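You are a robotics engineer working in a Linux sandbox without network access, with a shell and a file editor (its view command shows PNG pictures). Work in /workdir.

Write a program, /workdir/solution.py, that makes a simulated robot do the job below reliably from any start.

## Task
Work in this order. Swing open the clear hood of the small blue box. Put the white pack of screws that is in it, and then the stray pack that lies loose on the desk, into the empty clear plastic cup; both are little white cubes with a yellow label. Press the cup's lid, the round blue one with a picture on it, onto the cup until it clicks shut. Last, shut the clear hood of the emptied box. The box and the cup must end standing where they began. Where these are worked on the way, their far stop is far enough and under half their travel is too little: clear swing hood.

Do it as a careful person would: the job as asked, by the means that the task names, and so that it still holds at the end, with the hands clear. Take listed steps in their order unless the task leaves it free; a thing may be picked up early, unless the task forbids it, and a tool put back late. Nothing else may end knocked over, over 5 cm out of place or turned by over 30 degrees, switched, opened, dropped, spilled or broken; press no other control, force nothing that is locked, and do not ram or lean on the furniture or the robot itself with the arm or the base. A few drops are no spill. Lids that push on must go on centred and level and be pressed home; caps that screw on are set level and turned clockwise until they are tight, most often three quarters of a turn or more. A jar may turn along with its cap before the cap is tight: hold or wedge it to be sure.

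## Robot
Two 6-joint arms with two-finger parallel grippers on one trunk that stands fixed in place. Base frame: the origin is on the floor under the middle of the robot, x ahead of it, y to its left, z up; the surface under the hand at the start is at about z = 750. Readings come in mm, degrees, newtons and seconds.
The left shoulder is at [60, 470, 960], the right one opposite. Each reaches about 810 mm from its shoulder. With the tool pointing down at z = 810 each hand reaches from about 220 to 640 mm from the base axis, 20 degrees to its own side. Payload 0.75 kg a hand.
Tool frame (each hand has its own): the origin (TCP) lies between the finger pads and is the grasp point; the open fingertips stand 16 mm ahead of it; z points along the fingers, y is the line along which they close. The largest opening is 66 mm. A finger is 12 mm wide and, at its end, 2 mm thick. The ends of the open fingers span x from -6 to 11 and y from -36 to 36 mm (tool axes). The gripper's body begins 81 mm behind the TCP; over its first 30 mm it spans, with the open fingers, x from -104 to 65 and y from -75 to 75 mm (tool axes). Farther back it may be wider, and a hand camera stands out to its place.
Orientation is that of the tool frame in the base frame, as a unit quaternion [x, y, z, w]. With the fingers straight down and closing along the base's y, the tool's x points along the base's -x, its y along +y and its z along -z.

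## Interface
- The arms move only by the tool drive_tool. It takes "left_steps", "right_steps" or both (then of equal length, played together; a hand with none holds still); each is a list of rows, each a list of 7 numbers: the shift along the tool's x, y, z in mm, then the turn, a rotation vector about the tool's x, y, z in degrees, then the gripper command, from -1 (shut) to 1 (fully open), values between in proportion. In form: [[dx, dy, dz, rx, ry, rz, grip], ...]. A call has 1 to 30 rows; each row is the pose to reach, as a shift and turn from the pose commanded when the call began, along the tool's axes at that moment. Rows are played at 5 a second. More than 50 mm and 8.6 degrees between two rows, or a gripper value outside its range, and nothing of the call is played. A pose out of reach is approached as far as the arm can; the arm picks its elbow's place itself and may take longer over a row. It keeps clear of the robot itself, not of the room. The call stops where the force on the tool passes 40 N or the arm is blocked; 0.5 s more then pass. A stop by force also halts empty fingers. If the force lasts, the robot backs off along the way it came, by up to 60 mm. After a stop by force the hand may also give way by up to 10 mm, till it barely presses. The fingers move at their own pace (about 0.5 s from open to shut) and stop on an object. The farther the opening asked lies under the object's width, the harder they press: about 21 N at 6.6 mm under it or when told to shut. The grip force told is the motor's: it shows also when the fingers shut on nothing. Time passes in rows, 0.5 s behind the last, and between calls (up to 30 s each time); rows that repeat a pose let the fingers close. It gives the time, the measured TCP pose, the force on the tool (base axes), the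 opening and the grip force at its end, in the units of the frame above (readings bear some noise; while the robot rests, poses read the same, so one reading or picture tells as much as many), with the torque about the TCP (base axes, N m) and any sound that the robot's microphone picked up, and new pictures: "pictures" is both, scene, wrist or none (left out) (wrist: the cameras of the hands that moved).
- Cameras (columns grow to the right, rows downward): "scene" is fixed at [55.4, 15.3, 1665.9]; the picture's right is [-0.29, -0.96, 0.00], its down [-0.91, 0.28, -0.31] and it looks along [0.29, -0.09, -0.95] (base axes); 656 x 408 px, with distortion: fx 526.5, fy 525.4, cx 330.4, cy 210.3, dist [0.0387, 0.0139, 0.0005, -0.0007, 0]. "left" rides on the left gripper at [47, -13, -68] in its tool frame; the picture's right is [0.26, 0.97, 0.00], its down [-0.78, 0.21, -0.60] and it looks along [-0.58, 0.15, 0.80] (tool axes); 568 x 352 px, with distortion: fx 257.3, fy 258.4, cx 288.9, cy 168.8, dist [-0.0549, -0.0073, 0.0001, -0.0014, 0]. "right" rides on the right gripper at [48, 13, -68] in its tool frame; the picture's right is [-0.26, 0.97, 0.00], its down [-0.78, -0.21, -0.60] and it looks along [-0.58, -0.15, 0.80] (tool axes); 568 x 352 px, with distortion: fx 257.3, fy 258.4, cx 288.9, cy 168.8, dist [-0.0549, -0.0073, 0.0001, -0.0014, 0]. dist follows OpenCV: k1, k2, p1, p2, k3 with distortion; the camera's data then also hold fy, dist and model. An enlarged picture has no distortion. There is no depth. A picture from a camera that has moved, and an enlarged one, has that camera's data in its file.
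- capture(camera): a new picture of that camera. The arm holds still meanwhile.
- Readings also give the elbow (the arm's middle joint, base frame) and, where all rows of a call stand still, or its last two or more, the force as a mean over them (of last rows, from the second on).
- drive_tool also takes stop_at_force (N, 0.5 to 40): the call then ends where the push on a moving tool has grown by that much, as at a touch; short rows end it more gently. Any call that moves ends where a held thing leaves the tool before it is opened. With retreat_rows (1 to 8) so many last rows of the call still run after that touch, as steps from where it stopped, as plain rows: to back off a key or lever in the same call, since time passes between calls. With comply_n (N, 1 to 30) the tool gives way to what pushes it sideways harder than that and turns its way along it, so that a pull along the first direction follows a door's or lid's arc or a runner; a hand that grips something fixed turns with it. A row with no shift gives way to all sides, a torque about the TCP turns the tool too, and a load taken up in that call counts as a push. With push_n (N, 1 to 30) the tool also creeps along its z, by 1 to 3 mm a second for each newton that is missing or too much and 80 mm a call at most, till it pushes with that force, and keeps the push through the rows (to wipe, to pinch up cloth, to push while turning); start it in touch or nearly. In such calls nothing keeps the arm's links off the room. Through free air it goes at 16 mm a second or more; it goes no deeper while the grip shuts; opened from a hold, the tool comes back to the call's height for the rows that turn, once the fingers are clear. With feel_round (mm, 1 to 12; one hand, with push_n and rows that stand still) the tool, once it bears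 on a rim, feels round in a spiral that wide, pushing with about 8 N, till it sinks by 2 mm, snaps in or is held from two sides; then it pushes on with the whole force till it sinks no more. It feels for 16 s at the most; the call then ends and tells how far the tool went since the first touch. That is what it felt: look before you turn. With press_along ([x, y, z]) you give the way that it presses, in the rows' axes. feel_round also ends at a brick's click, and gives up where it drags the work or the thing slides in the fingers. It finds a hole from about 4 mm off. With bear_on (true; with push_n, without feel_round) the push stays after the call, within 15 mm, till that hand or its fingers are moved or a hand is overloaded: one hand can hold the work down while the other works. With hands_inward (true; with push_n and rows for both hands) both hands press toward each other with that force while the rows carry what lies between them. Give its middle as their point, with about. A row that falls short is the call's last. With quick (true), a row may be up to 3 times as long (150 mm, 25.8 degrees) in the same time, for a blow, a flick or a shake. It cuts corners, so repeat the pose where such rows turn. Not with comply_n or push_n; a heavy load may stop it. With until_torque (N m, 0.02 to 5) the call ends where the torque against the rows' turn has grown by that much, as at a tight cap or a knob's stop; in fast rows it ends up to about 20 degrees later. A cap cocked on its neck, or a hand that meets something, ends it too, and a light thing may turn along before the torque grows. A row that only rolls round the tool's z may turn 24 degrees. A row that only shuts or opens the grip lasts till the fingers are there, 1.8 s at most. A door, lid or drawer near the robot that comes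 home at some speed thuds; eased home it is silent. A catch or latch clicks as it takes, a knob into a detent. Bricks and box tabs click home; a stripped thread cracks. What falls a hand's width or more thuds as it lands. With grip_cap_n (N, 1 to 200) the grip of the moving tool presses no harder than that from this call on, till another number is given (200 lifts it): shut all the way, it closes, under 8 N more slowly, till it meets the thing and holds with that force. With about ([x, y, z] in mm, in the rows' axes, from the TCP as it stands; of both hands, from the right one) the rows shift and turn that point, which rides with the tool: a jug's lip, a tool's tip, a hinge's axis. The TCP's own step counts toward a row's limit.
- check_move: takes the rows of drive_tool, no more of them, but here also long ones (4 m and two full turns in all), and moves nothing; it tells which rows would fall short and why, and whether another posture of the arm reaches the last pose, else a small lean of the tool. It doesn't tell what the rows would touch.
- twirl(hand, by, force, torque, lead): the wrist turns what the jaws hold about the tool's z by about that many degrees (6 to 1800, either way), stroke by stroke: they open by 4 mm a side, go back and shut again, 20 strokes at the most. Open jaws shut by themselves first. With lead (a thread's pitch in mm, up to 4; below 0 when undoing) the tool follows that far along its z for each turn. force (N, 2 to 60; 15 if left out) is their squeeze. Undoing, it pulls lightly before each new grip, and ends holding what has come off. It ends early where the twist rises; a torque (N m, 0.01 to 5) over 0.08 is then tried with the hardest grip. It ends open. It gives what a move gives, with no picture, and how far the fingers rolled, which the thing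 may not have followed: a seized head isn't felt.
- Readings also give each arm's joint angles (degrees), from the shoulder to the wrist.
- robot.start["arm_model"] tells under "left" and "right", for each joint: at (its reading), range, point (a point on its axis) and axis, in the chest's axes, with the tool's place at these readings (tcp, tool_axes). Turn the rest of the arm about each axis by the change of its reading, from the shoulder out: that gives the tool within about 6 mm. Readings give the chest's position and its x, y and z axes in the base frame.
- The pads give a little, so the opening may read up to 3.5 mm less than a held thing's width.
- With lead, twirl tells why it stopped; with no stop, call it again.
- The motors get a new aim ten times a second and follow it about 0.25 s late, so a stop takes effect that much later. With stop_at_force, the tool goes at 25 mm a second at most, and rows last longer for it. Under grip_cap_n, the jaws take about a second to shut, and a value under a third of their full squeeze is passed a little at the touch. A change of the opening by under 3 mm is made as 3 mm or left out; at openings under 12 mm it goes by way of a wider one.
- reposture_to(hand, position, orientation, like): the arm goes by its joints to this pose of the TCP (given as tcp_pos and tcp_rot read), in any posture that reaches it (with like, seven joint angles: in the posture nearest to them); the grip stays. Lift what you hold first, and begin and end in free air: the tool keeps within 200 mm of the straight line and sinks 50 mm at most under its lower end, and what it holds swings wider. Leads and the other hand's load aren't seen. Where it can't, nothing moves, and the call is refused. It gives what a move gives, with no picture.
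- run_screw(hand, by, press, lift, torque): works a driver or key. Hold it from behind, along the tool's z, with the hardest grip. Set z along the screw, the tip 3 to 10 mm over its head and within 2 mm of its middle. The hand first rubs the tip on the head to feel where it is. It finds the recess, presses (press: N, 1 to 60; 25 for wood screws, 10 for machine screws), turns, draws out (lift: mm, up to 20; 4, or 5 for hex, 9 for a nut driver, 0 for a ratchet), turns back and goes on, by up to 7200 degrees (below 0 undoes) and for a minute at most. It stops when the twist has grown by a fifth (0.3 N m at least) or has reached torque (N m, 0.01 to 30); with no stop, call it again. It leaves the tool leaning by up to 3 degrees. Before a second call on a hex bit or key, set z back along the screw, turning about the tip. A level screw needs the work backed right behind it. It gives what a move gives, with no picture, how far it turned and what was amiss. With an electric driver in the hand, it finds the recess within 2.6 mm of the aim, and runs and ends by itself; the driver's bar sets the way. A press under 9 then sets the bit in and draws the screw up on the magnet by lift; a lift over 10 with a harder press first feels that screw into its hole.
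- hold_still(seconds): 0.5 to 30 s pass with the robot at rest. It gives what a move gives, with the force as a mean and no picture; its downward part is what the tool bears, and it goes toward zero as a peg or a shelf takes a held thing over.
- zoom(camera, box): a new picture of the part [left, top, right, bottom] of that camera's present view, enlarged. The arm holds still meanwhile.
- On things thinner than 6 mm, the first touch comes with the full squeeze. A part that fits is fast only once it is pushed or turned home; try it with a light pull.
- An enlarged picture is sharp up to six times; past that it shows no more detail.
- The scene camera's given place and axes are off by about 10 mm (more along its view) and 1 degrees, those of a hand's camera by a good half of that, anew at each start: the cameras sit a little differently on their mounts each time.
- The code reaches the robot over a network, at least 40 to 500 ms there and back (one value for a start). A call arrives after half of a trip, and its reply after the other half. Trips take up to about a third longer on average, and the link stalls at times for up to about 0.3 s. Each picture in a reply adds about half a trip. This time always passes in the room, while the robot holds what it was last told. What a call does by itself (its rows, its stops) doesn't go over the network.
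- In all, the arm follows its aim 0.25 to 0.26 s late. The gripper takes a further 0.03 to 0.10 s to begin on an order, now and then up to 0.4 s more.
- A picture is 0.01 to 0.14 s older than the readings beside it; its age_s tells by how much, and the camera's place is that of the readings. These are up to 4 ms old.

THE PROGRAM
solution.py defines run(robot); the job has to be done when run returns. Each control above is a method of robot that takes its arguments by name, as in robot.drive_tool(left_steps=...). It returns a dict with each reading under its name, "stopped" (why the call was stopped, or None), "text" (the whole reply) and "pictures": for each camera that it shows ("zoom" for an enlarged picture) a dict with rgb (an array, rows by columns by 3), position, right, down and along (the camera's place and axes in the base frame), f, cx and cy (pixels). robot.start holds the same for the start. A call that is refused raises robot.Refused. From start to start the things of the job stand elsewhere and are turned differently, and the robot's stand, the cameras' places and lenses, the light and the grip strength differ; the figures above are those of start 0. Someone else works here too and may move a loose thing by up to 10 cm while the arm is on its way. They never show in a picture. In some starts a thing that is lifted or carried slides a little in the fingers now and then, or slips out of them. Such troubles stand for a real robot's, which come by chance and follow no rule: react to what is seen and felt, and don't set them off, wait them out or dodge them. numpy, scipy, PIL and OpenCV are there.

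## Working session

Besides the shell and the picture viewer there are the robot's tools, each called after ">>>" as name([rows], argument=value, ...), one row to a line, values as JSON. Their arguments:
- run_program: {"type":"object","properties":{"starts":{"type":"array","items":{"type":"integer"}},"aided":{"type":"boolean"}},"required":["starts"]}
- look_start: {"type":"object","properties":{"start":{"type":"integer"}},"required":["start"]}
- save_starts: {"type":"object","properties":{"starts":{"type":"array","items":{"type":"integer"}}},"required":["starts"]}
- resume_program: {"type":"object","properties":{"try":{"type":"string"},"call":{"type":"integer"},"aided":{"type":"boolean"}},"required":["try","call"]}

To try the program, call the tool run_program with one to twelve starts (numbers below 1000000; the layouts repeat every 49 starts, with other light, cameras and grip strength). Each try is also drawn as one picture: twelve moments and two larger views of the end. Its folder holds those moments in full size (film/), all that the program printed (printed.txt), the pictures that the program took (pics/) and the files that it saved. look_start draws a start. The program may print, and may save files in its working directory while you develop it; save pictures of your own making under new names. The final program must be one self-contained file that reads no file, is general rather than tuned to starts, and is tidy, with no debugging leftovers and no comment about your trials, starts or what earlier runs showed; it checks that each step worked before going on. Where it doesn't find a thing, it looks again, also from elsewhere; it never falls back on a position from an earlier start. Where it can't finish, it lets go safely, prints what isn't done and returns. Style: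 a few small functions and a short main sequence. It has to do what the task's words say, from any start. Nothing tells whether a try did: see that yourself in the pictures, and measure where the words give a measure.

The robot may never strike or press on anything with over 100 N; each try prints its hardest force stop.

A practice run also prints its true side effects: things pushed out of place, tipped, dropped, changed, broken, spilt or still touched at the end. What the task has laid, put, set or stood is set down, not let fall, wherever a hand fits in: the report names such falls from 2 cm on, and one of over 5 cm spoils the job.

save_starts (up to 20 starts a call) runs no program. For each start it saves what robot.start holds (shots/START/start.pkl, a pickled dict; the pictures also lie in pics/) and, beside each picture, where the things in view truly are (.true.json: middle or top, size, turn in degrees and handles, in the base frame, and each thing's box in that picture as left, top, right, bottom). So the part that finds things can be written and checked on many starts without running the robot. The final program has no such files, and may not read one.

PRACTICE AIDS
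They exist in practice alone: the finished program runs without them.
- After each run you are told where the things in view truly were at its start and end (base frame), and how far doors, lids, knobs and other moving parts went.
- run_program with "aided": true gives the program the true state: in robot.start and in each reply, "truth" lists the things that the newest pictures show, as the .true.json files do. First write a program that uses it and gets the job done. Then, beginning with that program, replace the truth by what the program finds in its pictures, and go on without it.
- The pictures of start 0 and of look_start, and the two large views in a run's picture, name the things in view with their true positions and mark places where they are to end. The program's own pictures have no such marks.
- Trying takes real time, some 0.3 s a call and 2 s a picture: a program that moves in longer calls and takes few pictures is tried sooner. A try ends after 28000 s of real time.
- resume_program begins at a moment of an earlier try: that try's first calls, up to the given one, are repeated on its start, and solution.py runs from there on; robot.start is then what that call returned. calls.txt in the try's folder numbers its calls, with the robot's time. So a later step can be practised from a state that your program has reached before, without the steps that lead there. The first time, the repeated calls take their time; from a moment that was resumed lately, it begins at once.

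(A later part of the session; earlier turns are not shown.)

```bash
cd /workdir && ls && cat build.sh && wc -l src/*
```

```text
__pycache__
build.sh
dv.py
ff.py
ff2.py
fm.npy
kin.py
lg.sh
lib0.py
mont.py
pics
plan.py
runs
sh.py
shots
solution.py
src
start0
t1.py
t10.py
t2.py
t3.py
t4.py
t5.py
t6.py
t7.py
t8.py
t9.py
tab.py
util.py
v
x1.py
x2.py
x3.py
x4.py
x5.py
x6.py
#!/bin/bash
cd /workdir; cat src/a_arm.py src/b_see.py src/c_things.py src/d_hand.py src/e_job.py $1 src/x_util.py src/dev.py > solution.py; python -m pyflakes solution.py 2>/dev/null; python -m py_compile solution.py
  196 src/a_arm.py
  151 src/b_see.py
   83 src/c_things.py
  110 src/d_hand.py
   35 src/dev.py
  536 src/e_job.py
  106 src/old_b_see.py
  314 src/old_e_job.py
   24 src/x_util.py
 1555 total
```

```bash
cd /workdir && cat src/a_arm.py src/b_see.py
```

```text
import re
from collections import namedtuple
from contextlib import suppress
from copy import copy
from itertools import product

import cv2
import numpy as np
from scipy.ndimage import gaussian_filter
from scipy.optimize import least_squares
from scipy.spatial.transform import Rotation

DESK = 750.0
CRUISE = DESK + 180         # height of the TCP on its way over the things
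UP = np.array([0.0, 0.0, 1.0])
TIP = np.array([3.2, 0.0, 16.0])    # between the fingertips, in the tool's axes
OPEN = 66.0
JOINTS = [0, 1, 3, 4, 5, 6]
# Degrees by which each joint trails its command, going up and going down.
FRICTION = {1: np.array([.12, .6, .45, .15, .15, .15]), -1: -np.array([.12, 1.35, .45, .15, .25, .15])}
STIFFNESS = 80.0            # of a joint: N mm of work per degree, for each degree that it is held back


class Trouble(Exception):
    """A step could not be done."""


def vec(*values):
    return np.array(values, float)


def unit(v):
    return v / np.linalg.norm(v, axis=-1, keepdims=True)


def apart(a, b):
    """Distance seen from above."""
    return np.linalg.norm(np.asarray(a)[..., :2] - np.asarray(b)[..., :2], axis=-1)


def at_height(point, z):
    return vec(point[0], point[1], z)


def heading(direction):
    return np.degrees(np.arctan2(direction[1], direction[0]))


def turn(rotvec):
    return cv2.Rodrigues(np.radians(vec(*rotvec)))[0]


def turn_of(matrix):
    return Rotation.from_matrix(matrix).as_rotvec(degrees=True)


def attitude(yaw, pitch=0.0):
    """Tool axes with the camera looking toward yaw and the fingers down, then leant that way by pitch."""
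    return turn([0, 0, yaw]) @ turn([0, -pitch, 0]) @ np.diag([-1.0, 1, -1])


# ---------------------------------------------------------------- arms

class Arm:
    """Moves one soft arm, leading each joint by its friction.

    bare is the tool's orientation as the motors read it; rot is the true one, off by skew.
    """

    def __init__(self, robot, side):
        self.robot, self.side = robot, side
        self.model = robot.start["arm_model"][side]
        self.chest = vec(*robot.start["chest position"])
        self.shoulder = self.chest + self.model["point"][1]
        self.wrist = np.array(self.model["tool_axes"]) @ (vec(*self.model["point"][5]) - self.model["tcp"])
        self.lead, self.skew, self.opening, self.clicks = dict(FRICTION), np.zeros(3), OPEN, 0
        self.read(robot.start)
        self.aim = (self.pos, self.bare)

    @property
    def rot(self):
        return self.bend(self.pos) @ self.bare

    def bend(self, pos, more=0):
        """The turn from the read to the true orientation; it swings round with the arm."""
        return turn(turn([0, 0, self.bearing(pos)]) @ (self.skew + more))

    def read(self, reply):
        self.reply = reply
        self.pos = vec(*reply[self.side + "_tcp_pos"])
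        self.bare = Rotation.from_quat(reply[self.side + "_tcp_rot"]).as_matrix()
        self.joints = vec(*reply[self.side + "_joint angles"])[JOINTS]
        self.width = reply[self.side + "_width"]
        self.clicks += bool(re.search("heard:.*(click|snap)", reply["text"]))

    def forward(self, joints):
        """Tool pose and Jacobian (mm and degrees per degree) at these joint angles."""
        rot, shift, axes, points = np.eye(3), self.chest, [], []
        for j, angle in zip(JOINTS, joints):
            axis, point = unit(vec(*self.model["axis"][j])), vec(*self.model["point"][j])
            axes.append(rot @ axis)
            points.append(rot @ point + shift)
            step = turn(axis * (angle - self.model["at"][j]))
            shift, rot = shift + rot @ (point - step @ point), rot @ step
        pos = rot @ self.model["tcp"] + shift
        jacobian = np.c_[np.radians(np.cross(axes, pos - points)), axes].T
        return pos, rot @ np.transpose(self.model["tool_axes"]), jacobian

    def inverse(self, pos, bare, joints):
        """Joint angles for a pose, the Jacobian there, and by how much they miss it."""
        for _ in range(40):
            now, axes, jacobian = self.forward(joints)
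            miss = np.r_[pos - now, turn_of(bare @ axes.T)]
            if np.linalg.norm(miss) < 0.02:
                break
            step = np.linalg.solve(jacobian.T @ jacobian + 1e-3 * np.eye(6), jacobian.T @ miss)
            joints = np.clip(joints + step / max(1, np.abs(step).max() / 15),
                             *np.array(self.model["range"])[JOINTS].T)
        return joints, jacobian, np.linalg.norm(miss)

    def reaches(self, pos, rot):
        """Is the pose within reach, with the elbow and the wrist well bent?"""
        bare = self.bend(pos).T @ rot
        if np.linalg.norm(pos + bare @ self.wrist - self.shoulder) > 592:
            return False
        joints, _, miss = self.inverse(pos, bare, vec(*self.model["at"])[JOINTS])
        return miss < 0.5 and 20 < joints[4] < 118 and abs(joints[5]) < 162

    def bearing(self, point):
        return heading(point - self.shoulder)

    def send(self, poses, **options):
        """Command these poses, with one more wherever two lie too far apart for a row."""
        steps = []
        for (before, axes), (pos, bare) in zip([self.aim] + poses, poses):
            twist = turn_of(bare @ axes.T)
            if np.linalg.norm(pos - before) > 48 or np.linalg.norm(twist) > 8.3:
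                steps.append(((before + pos) / 2, turn(twist / 2) @ axes))
            steps.append((pos, bare))
        for first in range(0, len(steps), 30):
            part, (pos, bare) = steps[first:first + 30], self.aim
            rows = [[*(bare.T @ (p - pos)), *turn_of(bare.T @ r), self.opening / 33 - 1] for p, r in part]
            self.read(self.robot.drive_tool(**{self.side + "_steps": np.array(rows).tolist()}, **options))
            self.aim = part[-1]
            if self.reply["stopped"] or "out of reach" in self.reply["text"]:
                self.aim = (self.pos, self.bare)
                raise Trouble(f"the {self.side} arm was stopped: {self.reply['stopped'] or 'out of reach'}")

    def lag(self):
        """How far each joint trails its command."""
        miss = np.r_[self.aim[0] - self.pos, turn_of(self.aim[1] @ self.bare.T)]
        return np.linalg.lstsq(self.forward(self.joints)[2], miss, rcond=1e-3)[0]

    def follow(self, poses, push=None, **options):
        """Pass through the poses, bearing down with push newtons; in free air, learn the joints' friction."""
        joints = mark = self.inverse(self.pos, self.bare, self.joints)[0]
        lead, run, commands = np.clip(self.lag(), -2.5, 2.5), np.zeros(6), []
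        for pos, rot in poses:
            bare = self.bend(pos).T @ rot
            joints, jacobian, _ = self.inverse(pos, bare, joints)
            change = np.where(np.abs(joints - mark) > 0.06, joints - mark, 0)
            run, mark = np.where(run * change < 0, change, run + change), mark + change
            strain = -(push or 0) * jacobian[2] / STIFFNESS
            if push is not None:
                lead = np.where(run == 0, 0, lead)
            for way in (1, -1):
                lead = np.where(np.where(change == 0, strain, change) * way > 0.05, self.lead[way], lead)
            extra = jacobian @ (lead + strain)
            commands.append((pos + extra[:3], turn(extra[3:]) @ bare))
        self.send(commands + commands[-1:], **options)
        if push is None:
            for way in (1, -1):
                lag = np.clip(self.lag(), FRICTION[way] - 0.6, FRICTION[way] + 0.6)
                self.lead[way] = np.where(run * way > 0, 0.4 * self.lead[way] + 0.6 * lag, self.lead[way])

    def line(self, pos, rot, step):
        """Poses from here to there, slowing toward the end."""
        shift, twist = pos - self.pos, turn_of(rot @ self.rot.T)
        count = int(1.3 * max(np.linalg.norm(shift) / step, np.linalg.norm(twist) / 5)) + 1
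        parts = 1 - np.linspace(1, 0, count + 1)[1:] ** 1.3
        return [(self.pos + shift * s, turn(twist * s) @ self.rot) for s in parts]

    def move(self, pos, rot=None, step=20, within=np.inf, **options):
        """Go straight to a pose, and correct till the reading is within so many mm of it."""
        rot = self.rot if rot is None else rot
        for _ in range(4):
            self.follow(self.line(pos, rot, step), **options)
            log(self.side, 'move', pos, 'err', self.pos - pos, turn_of(self.rot @ rot.T), 'F', vec(*self.reply[self.side + '_contact_force']), 'w', self.width) #DBG
            if np.linalg.norm(self.pos - pos) < within:
                break

    def grip(self, opening, force=200):
        self.opening = opening
        self.send([self.aim] * (4 if force == 200 else 9), grip_cap_n=force)
        log(self.side, 'grip', opening, force, '->', self.width, self.reply[self.side + '_gripper_force']) #DBG
        return self.width


# ---------------------------------------------------------------- pictures

# Short straight pieces (n, 2, 3) of a thing's outline that show in a channel of the picture. They are
# "signed" if the channel is higher on their inner side; a change by "faint" counts as half an edge.
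Edges = namedtuple("Edges", "pieces channel signed faint weight")
Sight = namedtuple("Sight", "kind pos rot extra match")


class View:
    """A picture without distortion, in log brightness, with its camera's place and axes."""

    def __init__(self, picture):
        self.place = vec(*picture["position"])
        self.axes = np.array([picture[name] for name in ("right", "down", "along")], float)
        self.focal = vec(picture["f"], picture.get("fy", picture["f"]))
        self.centre = vec(picture["cx"], picture["cy"])
        rgb = np.ascontiguousarray(picture["rgb"])
        if picture.get("dist") is not None:
            lens = np.r_[np.c_[np.diag(self.focal), self.centre], [[0, 0, 1]]]
            rgb = cv2.undistort(rgb, lens, vec(*picture["dist"]))
        self.size = vec(*rgb.shape[1::-1])
        self.light = light = np.log(cv2.GaussianBlur(rgb.astype(np.float32), (0, 0), 0.8) + 20)
        self.channels = {"grey": light.mean(2), "blue": light[..., 2] - light[..., :2].mean(2),
                         "red": light[..., 0]}

    def moved(self, pos, rot):
        """The same picture with its camera carried along by a turn and a shift."""
        view = copy(self)
        view.place, view.axes = pos + rot @ self.place, self.axes @ rot.T
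        return view

    def pixel(self, points):
        local = (points - self.place) @ self.axes.T
        return local[..., :2] / np.maximum(local[..., 2:], 1) * self.focal + self.centre

    def scale(self, point):
        """Pixels per mm at a point."""
        return self.focal[0] / max((point - self.place) @ self.axes[2], 1)

    def window(self, point, radius):
        """The part of the picture around a point, for zoom."""
        half = np.minimum(radius * self.scale(point), self.size / 2)
        middle = np.clip(self.pixel(point), half, self.size - half)
        return [int(v) for v in np.r_[middle - half, middle + half]]

    def sample(self, channel, pixels):
        return cv2.remap(self.channels[channel], pixels.astype(np.float32), None, cv2.INTER_LINEAR,
                         borderValue=np.nan)


def outline(corners, count):
    """A line through the corners in short pieces; counterclockwise, its inner side is the enclosed one."""
    corners = np.array(corners, float)
    run = np.r_[0, np.cumsum(np.linalg.norm(np.diff(corners, axis=0), axis=1))]
    marks = np.linspace(0, run[-1], count + 1)
    points = np.stack([np.interp(marks, run, c) for c in corners.T], -1)
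    return np.stack([points[:-1], points[1:]], 1)


def circle(radius, z):
    angles = np.linspace(0, 2 * np.pi, 61)
    points = np.c_[radius * np.cos(angles), radius * np.sin(angles), z + 0 * angles]
    return np.stack([points[:-1], points[1:]], 1)


def rectangle(x, y, z, corner):
    """The straight sides of a rounded rectangle with these half sizes."""
    half = np.r_[outline([[corner - x, -y, z], [x - corner, -y, z]], 14),
                 outline([[x, corner - y, z], [x, y - corner, z]], 14)]
    return np.r_[half, half * [-1, -1, 1]]


def alignment(slope, edges):
    """Slopes (complex) as marks up to 1 long; those of unsigned edges point to twice their angle."""
    power = 1 if edges.signed else 2
    slope = np.where(np.isfinite(slope), slope, 0)
    return slope ** power / (np.abs(slope) ** power + edges.faint ** power)


def scan(view, shape, around, radius, yaws, avoid):
    """The best few poses of a shape that lies level near a point, found in a straightened top view."""
    cell = max(0.5, 1 / view.scale(around))
    size = max(apart(edges.pieces, [0, 0]).max() for edges in shape) + 2
    marks = np.arange(-radius - size, radius + size, cell)
    plane = np.stack([*np.meshgrid(marks, marks), np.zeros((len(marks),) * 2)], -1) + around
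    pixels, maps = view.pixel(plane), np.zeros((len(yaws), *plane.shape[:2]), np.float32)
    for edges in shape:
        down, right = np.gradient(view.sample(edges.channel, pixels))
        field = alignment(2 * (right + 1j * down), edges)
        for total, yaw in zip(maps, yaws):
            ends = edges.pieces @ turn([0, 0, yaw]).T
            normal = unit(ends[:, 1] - ends[:, 0]) @ [1j, -1, 0]
            kernel = np.zeros((2 * int(size / cell) + 1,) * 2, complex)
            spots = np.rint(ends.mean(1)[:, 1::-1] / cell).astype(int) + len(kernel) // 2
            np.add.at(kernel, tuple(spots.T), normal ** (2 - edges.signed) * edges.weight / len(ends))
            total += sum(cv2.filter2D(part(field), -1, part(kernel), borderType=0) for part in (np.real, np.imag))
    maps = gaussian_filter(maps, (0, 0.8 / cell, 0.8 / cell))
    maps[:, apart(plane, around) > radius] = -1
    for other in avoid:
        maps[:, apart(plane, other.pos) < other.kind.radius] = -1
    poses = []
    for _ in range(3):
        yaw, row, column = np.unravel_index(maps.argmax(), maps.shape)
        poses.append((plane[row, column], turn([0, 0, yaws[yaw]])))
        maps[:, apart(plane, plane[row, column]) < 6] = -1
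    return poses


def snap(view, model, pos, rot, spread, reach, extra=()):
    """Pull a model's outline onto the edges within reach (pixels) of it.

    model(eye, *extra) lists its Edges as seen from a place in its own axes. spread says how sure
    the given values are: x, y, z, the three turns and the extra ones.
    """
    spread, eye = vec(*spread), (view.place - pos) @ rot

    def state(x):
        x = x * spread
        return pos + x[:3], turn(x[3:6]) @ rot, extra + x[6:]

    def drawn(x):
        p, r, more = state(x)
        return view.pixel(np.concatenate([edges.pieces for edges in model(eye, *more)]) @ r.T + p)

    shape, x = model(eye, *extra), np.zeros(len(spread))
    cuts = np.cumsum([len(edges.pieces) for edges in shape])[:-1]
    for width in np.geomspace(reach, 1.2, 9):
        ends = drawn(x)
        middle, along = ends.mean(1), unit(ends[:, 1] - ends[:, 0] + 1e-9)
        normal, steps = along[:, ::-1] * [1, -1], np.linspace(-2, 2, 25) * width
        probes = middle[:, None] + steps[:, None] * normal[:, None]
        pull, trust, match = [], [], 0
        for edges, at, n, a in zip(shape, *(np.split(v, cuts) for v in (probes, normal, along))):
            across, lengthwise = (view.sample(edges.channel, at + d[:, None])
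                                  - view.sample(edges.channel, at - d[:, None]) for d in (n, a))
            mark = np.maximum(alignment(across + 1j * lengthwise, edges).real, 0)
            near = np.exp(-0.5 * (steps / width) ** 2)
            share = np.nan_to_num(mark * across ** 2) * near
            pull.append(share @ steps / (share.sum(1) + 1e-9))
            trust.append((mark * near).max(1) * edges.weight * 100 / len(at))
            match += edges.weight * np.mean(alignment(across + 1j * lengthwise, edges).real @ near) / near.sum()
        pull, trust = np.concatenate(pull), np.concatenate(trust)
        slopes = np.array([((drawn(x + d) - ends).mean(1) * normal).sum(1) for d in 0.01 * np.eye(len(x))]) * 100
        step = 0 * x
        for _ in range(4):
            weighted = slopes * trust / (width ** 2 + 4 * (pull - step @ slopes) ** 2)
            step = np.linalg.solve(weighted @ slopes.T + np.eye(len(x)), weighted @ pull - x)
        x = x + step
    return Sight(None, *state(x), match)
```

```bash
cd /workdir && cat src/c_things.py src/d_hand.py
```

```text
# ---------------------------------------------------------------- what the things look like

HINGE = 30.0                # the hood's axis above the tray's rim
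HOOD_TRAVEL = 72.0
# The shut hood's arch from its lip to its back edge, (x, z) from the axis.
ARCH = np.array([(-35.9, -26.2), (-36.4, -10), (-35.9, 0), (-34.8, 10), (-32.3, 20.2), (-27.7, 29.3), (-20.5, 35.3),
                 (-12.3, 38.9), (-5, 39.4), (3, 38.4), (12.3, 35.3), (20.5, 31.3), (28.7, 25.2), (34.8, 17.2),
                 (36.9, 10), (35.9, 2), (30.7, -4.5)])


def facing(pieces, inner, eye):
    """The pieces, run so that a point lies on their inner side as seen from the eye."""
    side = (np.cross(pieces[:, 1] - pieces[:, 0], inner - pieces[:, 0]) * (eye - pieces[:, 0])).sum(1)
    return np.where(side[:, None, None] > 0, pieces, pieces[:, ::-1])


def finger_model(eye):
    """The dark open fingers, in the tool's axes."""
    sides = ([[15.3, 48.9, -18], [8.5, 35.2, 15]], [[7.5, 33, 16], [-1, 33, 16]], [[-2, 33.1, 15], [-13.5, 36.1, -18]])
    pieces = [facing(outline(np.multiply(side, [1, way, 1]), count), vec(3, 34.5 * way, 5), eye)[:, ::-1]
              for way in (1, -1) for side, count in zip(sides, (14, 8, 14))]
    return [Edges(np.concatenate(pieces), "grey", True, 0.1, 1)]


def pack_model(eye):
    return [Edges(rectangle(12.85, 12.85, 0, 3), "grey", True, 0.06, 1)]


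def tipped_pack_model(eye):
    return [Edges(rectangle(12.85, 10.85, 0, 3), "grey", True, 0.06, 1)]


def cup_model(eye):
    return [Edges(circle(27.2, 0), "grey", False, 0.015, 0.65), Edges(circle(18.8, -88), "grey", False, 0.015, 0.35)]


def lid_model(eye):
    return [Edges(circle(19.25, 0), "red", True, 0.04, 0.3), Edges(circle(23.15, 0), "red", True, 0.04, 0.3),
            Edges(circle(31.45, -2), "blue", True, 0.04, 0.4)]


def box_model(eye, angle=0.0):
    """The blue tray and hinge pins, and the clear hood swung open by an angle."""
    hinge, side = HINGE * UP, 5.5 * unit(np.cross([0, 1, 0], eye - HINGE * UP))
    pins = [facing(outline([[0, 32 * way, HINGE], [0, 38 * way, HINGE]], 5) + side * k, hinge, eye)
            for way in (1, -1) for k in (1, -1)]
    arches = [outline(np.insert(ARCH, 1, y, 1), 36) for y in (-38.5, 38.5)]
    ends = [outline([[x, -36, z], [x, 36, z]], 16) for x, z in ARCH[[0, -1]]]
    ends += [outline([[-35, y, -25.6], [-14, y, -12.3]], 8) for y in (-38, 38)]
    arches, ends = (np.concatenate(part) @ turn([0, angle, 0]).T + hinge for part in (arches, ends))
    return [Edges(rectangle(39.4, 36.8, 0, 6) + [7, 0, 0], "blue", True, 0.04, 0.45),
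            Edges(np.concatenate(pins), "blue", True, 0.04, 0.15),
            Edges(arches, "grey", False, 0.02, 0.2), Edges(ends, "grey", False, 0.02, 0.2)]


# level: the height of a model's origin; top: of the thing; yaws and extras: what is tried first;
# least: the match that counts as seen; lean: how well a sight tells the upright, in degrees.
Kind = namedtuple("Kind", "name model level top radius width square yaws extras least lean")
PACK = Kind("pack", pack_model, DESK + 21.5, DESK + 22, 18, 26, 10, range(-45, 45, 10), [()], 0.6, 20)
BOXED = PACK._replace(level=PACK.level + 4)
TIPPED = BOXED._replace(model=tipped_pack_model, top=DESK + 26, yaws=range(-90, 90, 10))
CUP = Kind("cup", cup_model, DESK + 89.5, DESK + 90, 28, 54, 0, [0], [()], 0.3, 1.0)
LID = Kind("lid", lid_model, DESK + 116, DESK + 116, 32, 63, 0, [0], [()], 0.5, 0.4)
FALLEN = LID._replace(level=DESK + 7, top=DESK + 7)
STAND = LID._replace(top=DESK + 108, radius=18, width=36)
SEALED = LID._replace(name="shut cup", level=DESK + 93, top=DESK + 93)
BOX = Kind("box", box_model, DESK + 8, DESK + 82, 55, 84, 35, range(-24, 25, 6), [(a,) for a in range(0, 73, 18)], 0.35, 1.5)


def recognise(view, kind, near, radius, avoid=(), lean=3.0):
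    """The best sight of a thing near a point; its match tells whether it is there at all."""
    near, reach = at_height(near, kind.level), np.clip(2.5 * view.scale(near), 3, 14)
    flat = [edges for edges in kind.model(500 * UP) if np.abs(edges.pieces[..., 2]).max() < 5]

    def best(starts):
        sights = [snap(view, kind.model, pos, rot, [5, 5, 1.5, lean, lean, 6] + [12] * len(extra), reach, extra)
                  for pos, rot, extra in starts]
        return max(sights, key=lambda sight: sight.match)._replace(kind=kind)

    sight = best((pos, rot, kind.extras[0]) for pos, rot in scan(view, flat, near, radius, kind.yaws, avoid))
    return best((sight.pos, sight.rot, extra) for extra in kind.extras)


# ---------------------------------------------------------------- hands

def hull(opening):
    """Points on the outside of a hand, from between its fingertips, in the tool's axes."""
    fingers = [(x, way * (opening / 2 + y), 16 - back) for back in range(0, 97, 8) for way in (1, -1)
               for x in (8.2 + 0.21 * back, max(-1.7 - 0.35 * back, -29)) for y in (0, min(1.5 + 0.41 * back, 24))]
    camera = product((38, 55), range(-26, 27, 13), [-64])
    body = [(x, y, z) for x in np.linspace(-104, 65, 14) for z in (-81, -130)
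            for y in np.linspace(-1, 1, 11) * np.interp(x, (-104, -26, 26, 65), (26, 75, 75, 30))]
    wrist = product((-45, 0, 45), (-45, 0, 45), range(-150, -251, -25))
    return np.array([*fingers, *camera, *body, *wrist]) - TIP


def clearance(points, things):
    """How far these points keep from the things, each taken as a round or square column on the desk."""
    gaps = [np.inf]
    for thing in things:
        kind, beyond = thing.kind, np.abs((points - thing.pos) @ thing.rot)[..., :2] - thing.kind.square
        beside = np.linalg.norm(np.maximum(beyond, 0), axis=-1) + kind.square - kind.width / 2
        gaps.append(np.maximum(beside, points[..., 2] - kind.top).min())
    return min(gaps)


# What a hand holds: its name, its place in the tool's axes, and the hand's pitch when it took it.
Load = namedtuple("Load", "name offset pitch")


class Hand(Arm):
    """An arm with its camera, which it sets right by the sight of its own fingers."""

    def __init__(self, robot, side):
        self.pictures, self.mount, self.earlier, self.load = [], None, None, None
        self.doubt = np.eye(3) * 12
        super().__init__(robot, side)
        self.camera = self.in_tool(View(robot.start["pictures"][side]))

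    def read(self, reply):
        super().read(reply)
        picture = (reply.get("pictures") or {}).get(self.side)
        if picture and self.width > OPEN - 1:
            self.pictures.append(picture)
            self.mount, self.pictured = None, (self.pos, self.bare)

    def in_tool(self, view, pose=None):
        pos, bare = pose or (self.pos, self.bare)
        return view.moved(-bare.T @ pos, bare.T)

    def in_room(self, view):
        """A view given in the tool's axes, from where the camera truly is."""
        if self.mount is None:
            blend = np.mean([picture["rgb"] for picture in self.pictures], 0)
            fingers = self.in_tool(View({**self.pictures[-1], "rgb": blend}), self.pictured)
            self.mount = max((snap(fingers, finger_model, vec(*shift), np.eye(3), [6, 6, 6, .4, .4, .4], 12)
                              for shift in product((-9, 0, 9), (-9, 0, 9), (-7, 7))), key=lambda sight: sight.match)
            log(self.side, 'mount', len(self.pictures), self.mount.pos, self.mount.match) #DBG
        return view.moved(-self.mount.rot.T @ self.mount.pos, self.mount.rot.T).moved(self.pos, self.rot)

    def look(self, point, radius):
        box = self.in_room(self.camera).window(point, radius)
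        return self.in_room(self.in_tool(View(self.robot.zoom(camera=self.side, box=box)["pictures"]["zoom"])))

    def straighten(self, sight):
        """Learn the hand's skew from a sight: things stand upright, and stay put while the hand moves."""
        offset, axes = (sight.pos - self.pos) @ self.rot, self.rot.T @ sight.rot
        kind, pos, bare, then = self.earlier or (None, self.pos, self.bare, offset)
        moved, turned = np.linalg.norm(pos - self.pos), np.linalg.norm(turn_of(bare @ self.bare.T))
        same = kind is sight.kind and apart(pos + self.bend(pos) @ bare @ then, sight.pos) < 4 + moved / 7
        sure = np.linalg.cholesky(np.linalg.inv(self.doubt + np.eye(3) * (0.1 + (moved / 90) ** 2 + (turned / 25) ** 2)))

        def misfit(more):
            rot = self.bend(self.pos, more) @ self.bare
            drift = self.pos + rot @ offset - pos - self.bend(pos, more) @ bare @ then
            return np.r_[np.degrees((rot @ axes)[:2, 2]) / sight.kind.lean, same * drift / 1.2, more @ sure]

        fit = least_squares(misfit, np.zeros(3), diff_step=1e-3)
        self.skew, self.doubt = self.skew + fit.x, np.linalg.inv(fit.jac.T @ fit.jac + np.eye(3) / 60)
        self.earlier = sight.kind, self.pos, self.bare, offset
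        log('   z', (self.pos + self.rot @ offset)[2] - sight.kind.level) #DBG
        return sight._replace(pos=at_height(self.pos + self.rot @ offset, sight.kind.level),
                              rot=turn([0, 0, heading(self.rot @ axes[:, 0])]))

    def sight(self, thing, radius=20, avoid=()):
        """Where a thing is now, if it is near where it was."""
        sight = recognise(self.look(thing.pos, thing.kind.radius + radius), thing.kind, thing.pos, radius, avoid)
        log(self.side, 'sight', sight.kind.name, sight.pos, turn_of(sight.rot), sight.extra, sight.match) #DBG
        if sight.match < thing.kind.least:
            return None
        sight = self.straighten(sight)
        log('   ->', sight.pos, 'skew', self.skew, TRUTH(self.robot, sight)) #DBG
        return sight

    def travel(self, pos, rot):
        """Go up, across and down to a pose."""
        if self.pos[2] < CRUISE - 10 and apart(self.pos, pos) > 40:
            self.move(at_height(self.pos, CRUISE))
        watch = {"pictures": "wrist"} if len(self.pictures) < 7 else {}
        if abs(self.pos[1] - pos[1]) > 200:
            corner = vec(min(self.pos[0], pos[0], 300), max(self.pos[1], pos[1], key=abs), CRUISE + 50)
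            self.move(vec(corner[0], min(self.pos[1], pos[1], key=abs), corner[2]), attitude(self.bearing(pos) / 2), 35, **watch)
        if pos[2] < CRUISE - 10 and apart(self.pos, pos) > 40:
            self.move(at_height(pos, CRUISE), rot, 30, **watch)
        self.move(pos, rot, 30, **watch)

    def park(self):
        """Take the hand aside, out of the scene camera's and the other arm's way."""
        place = self.shoulder + (vec(200, -30, 80) if self.side == "left" else vec(240, -130, 80))
        if np.linalg.norm(self.pos - place) > 20:
            self.travel(place, attitude(self.bearing(place)))
```

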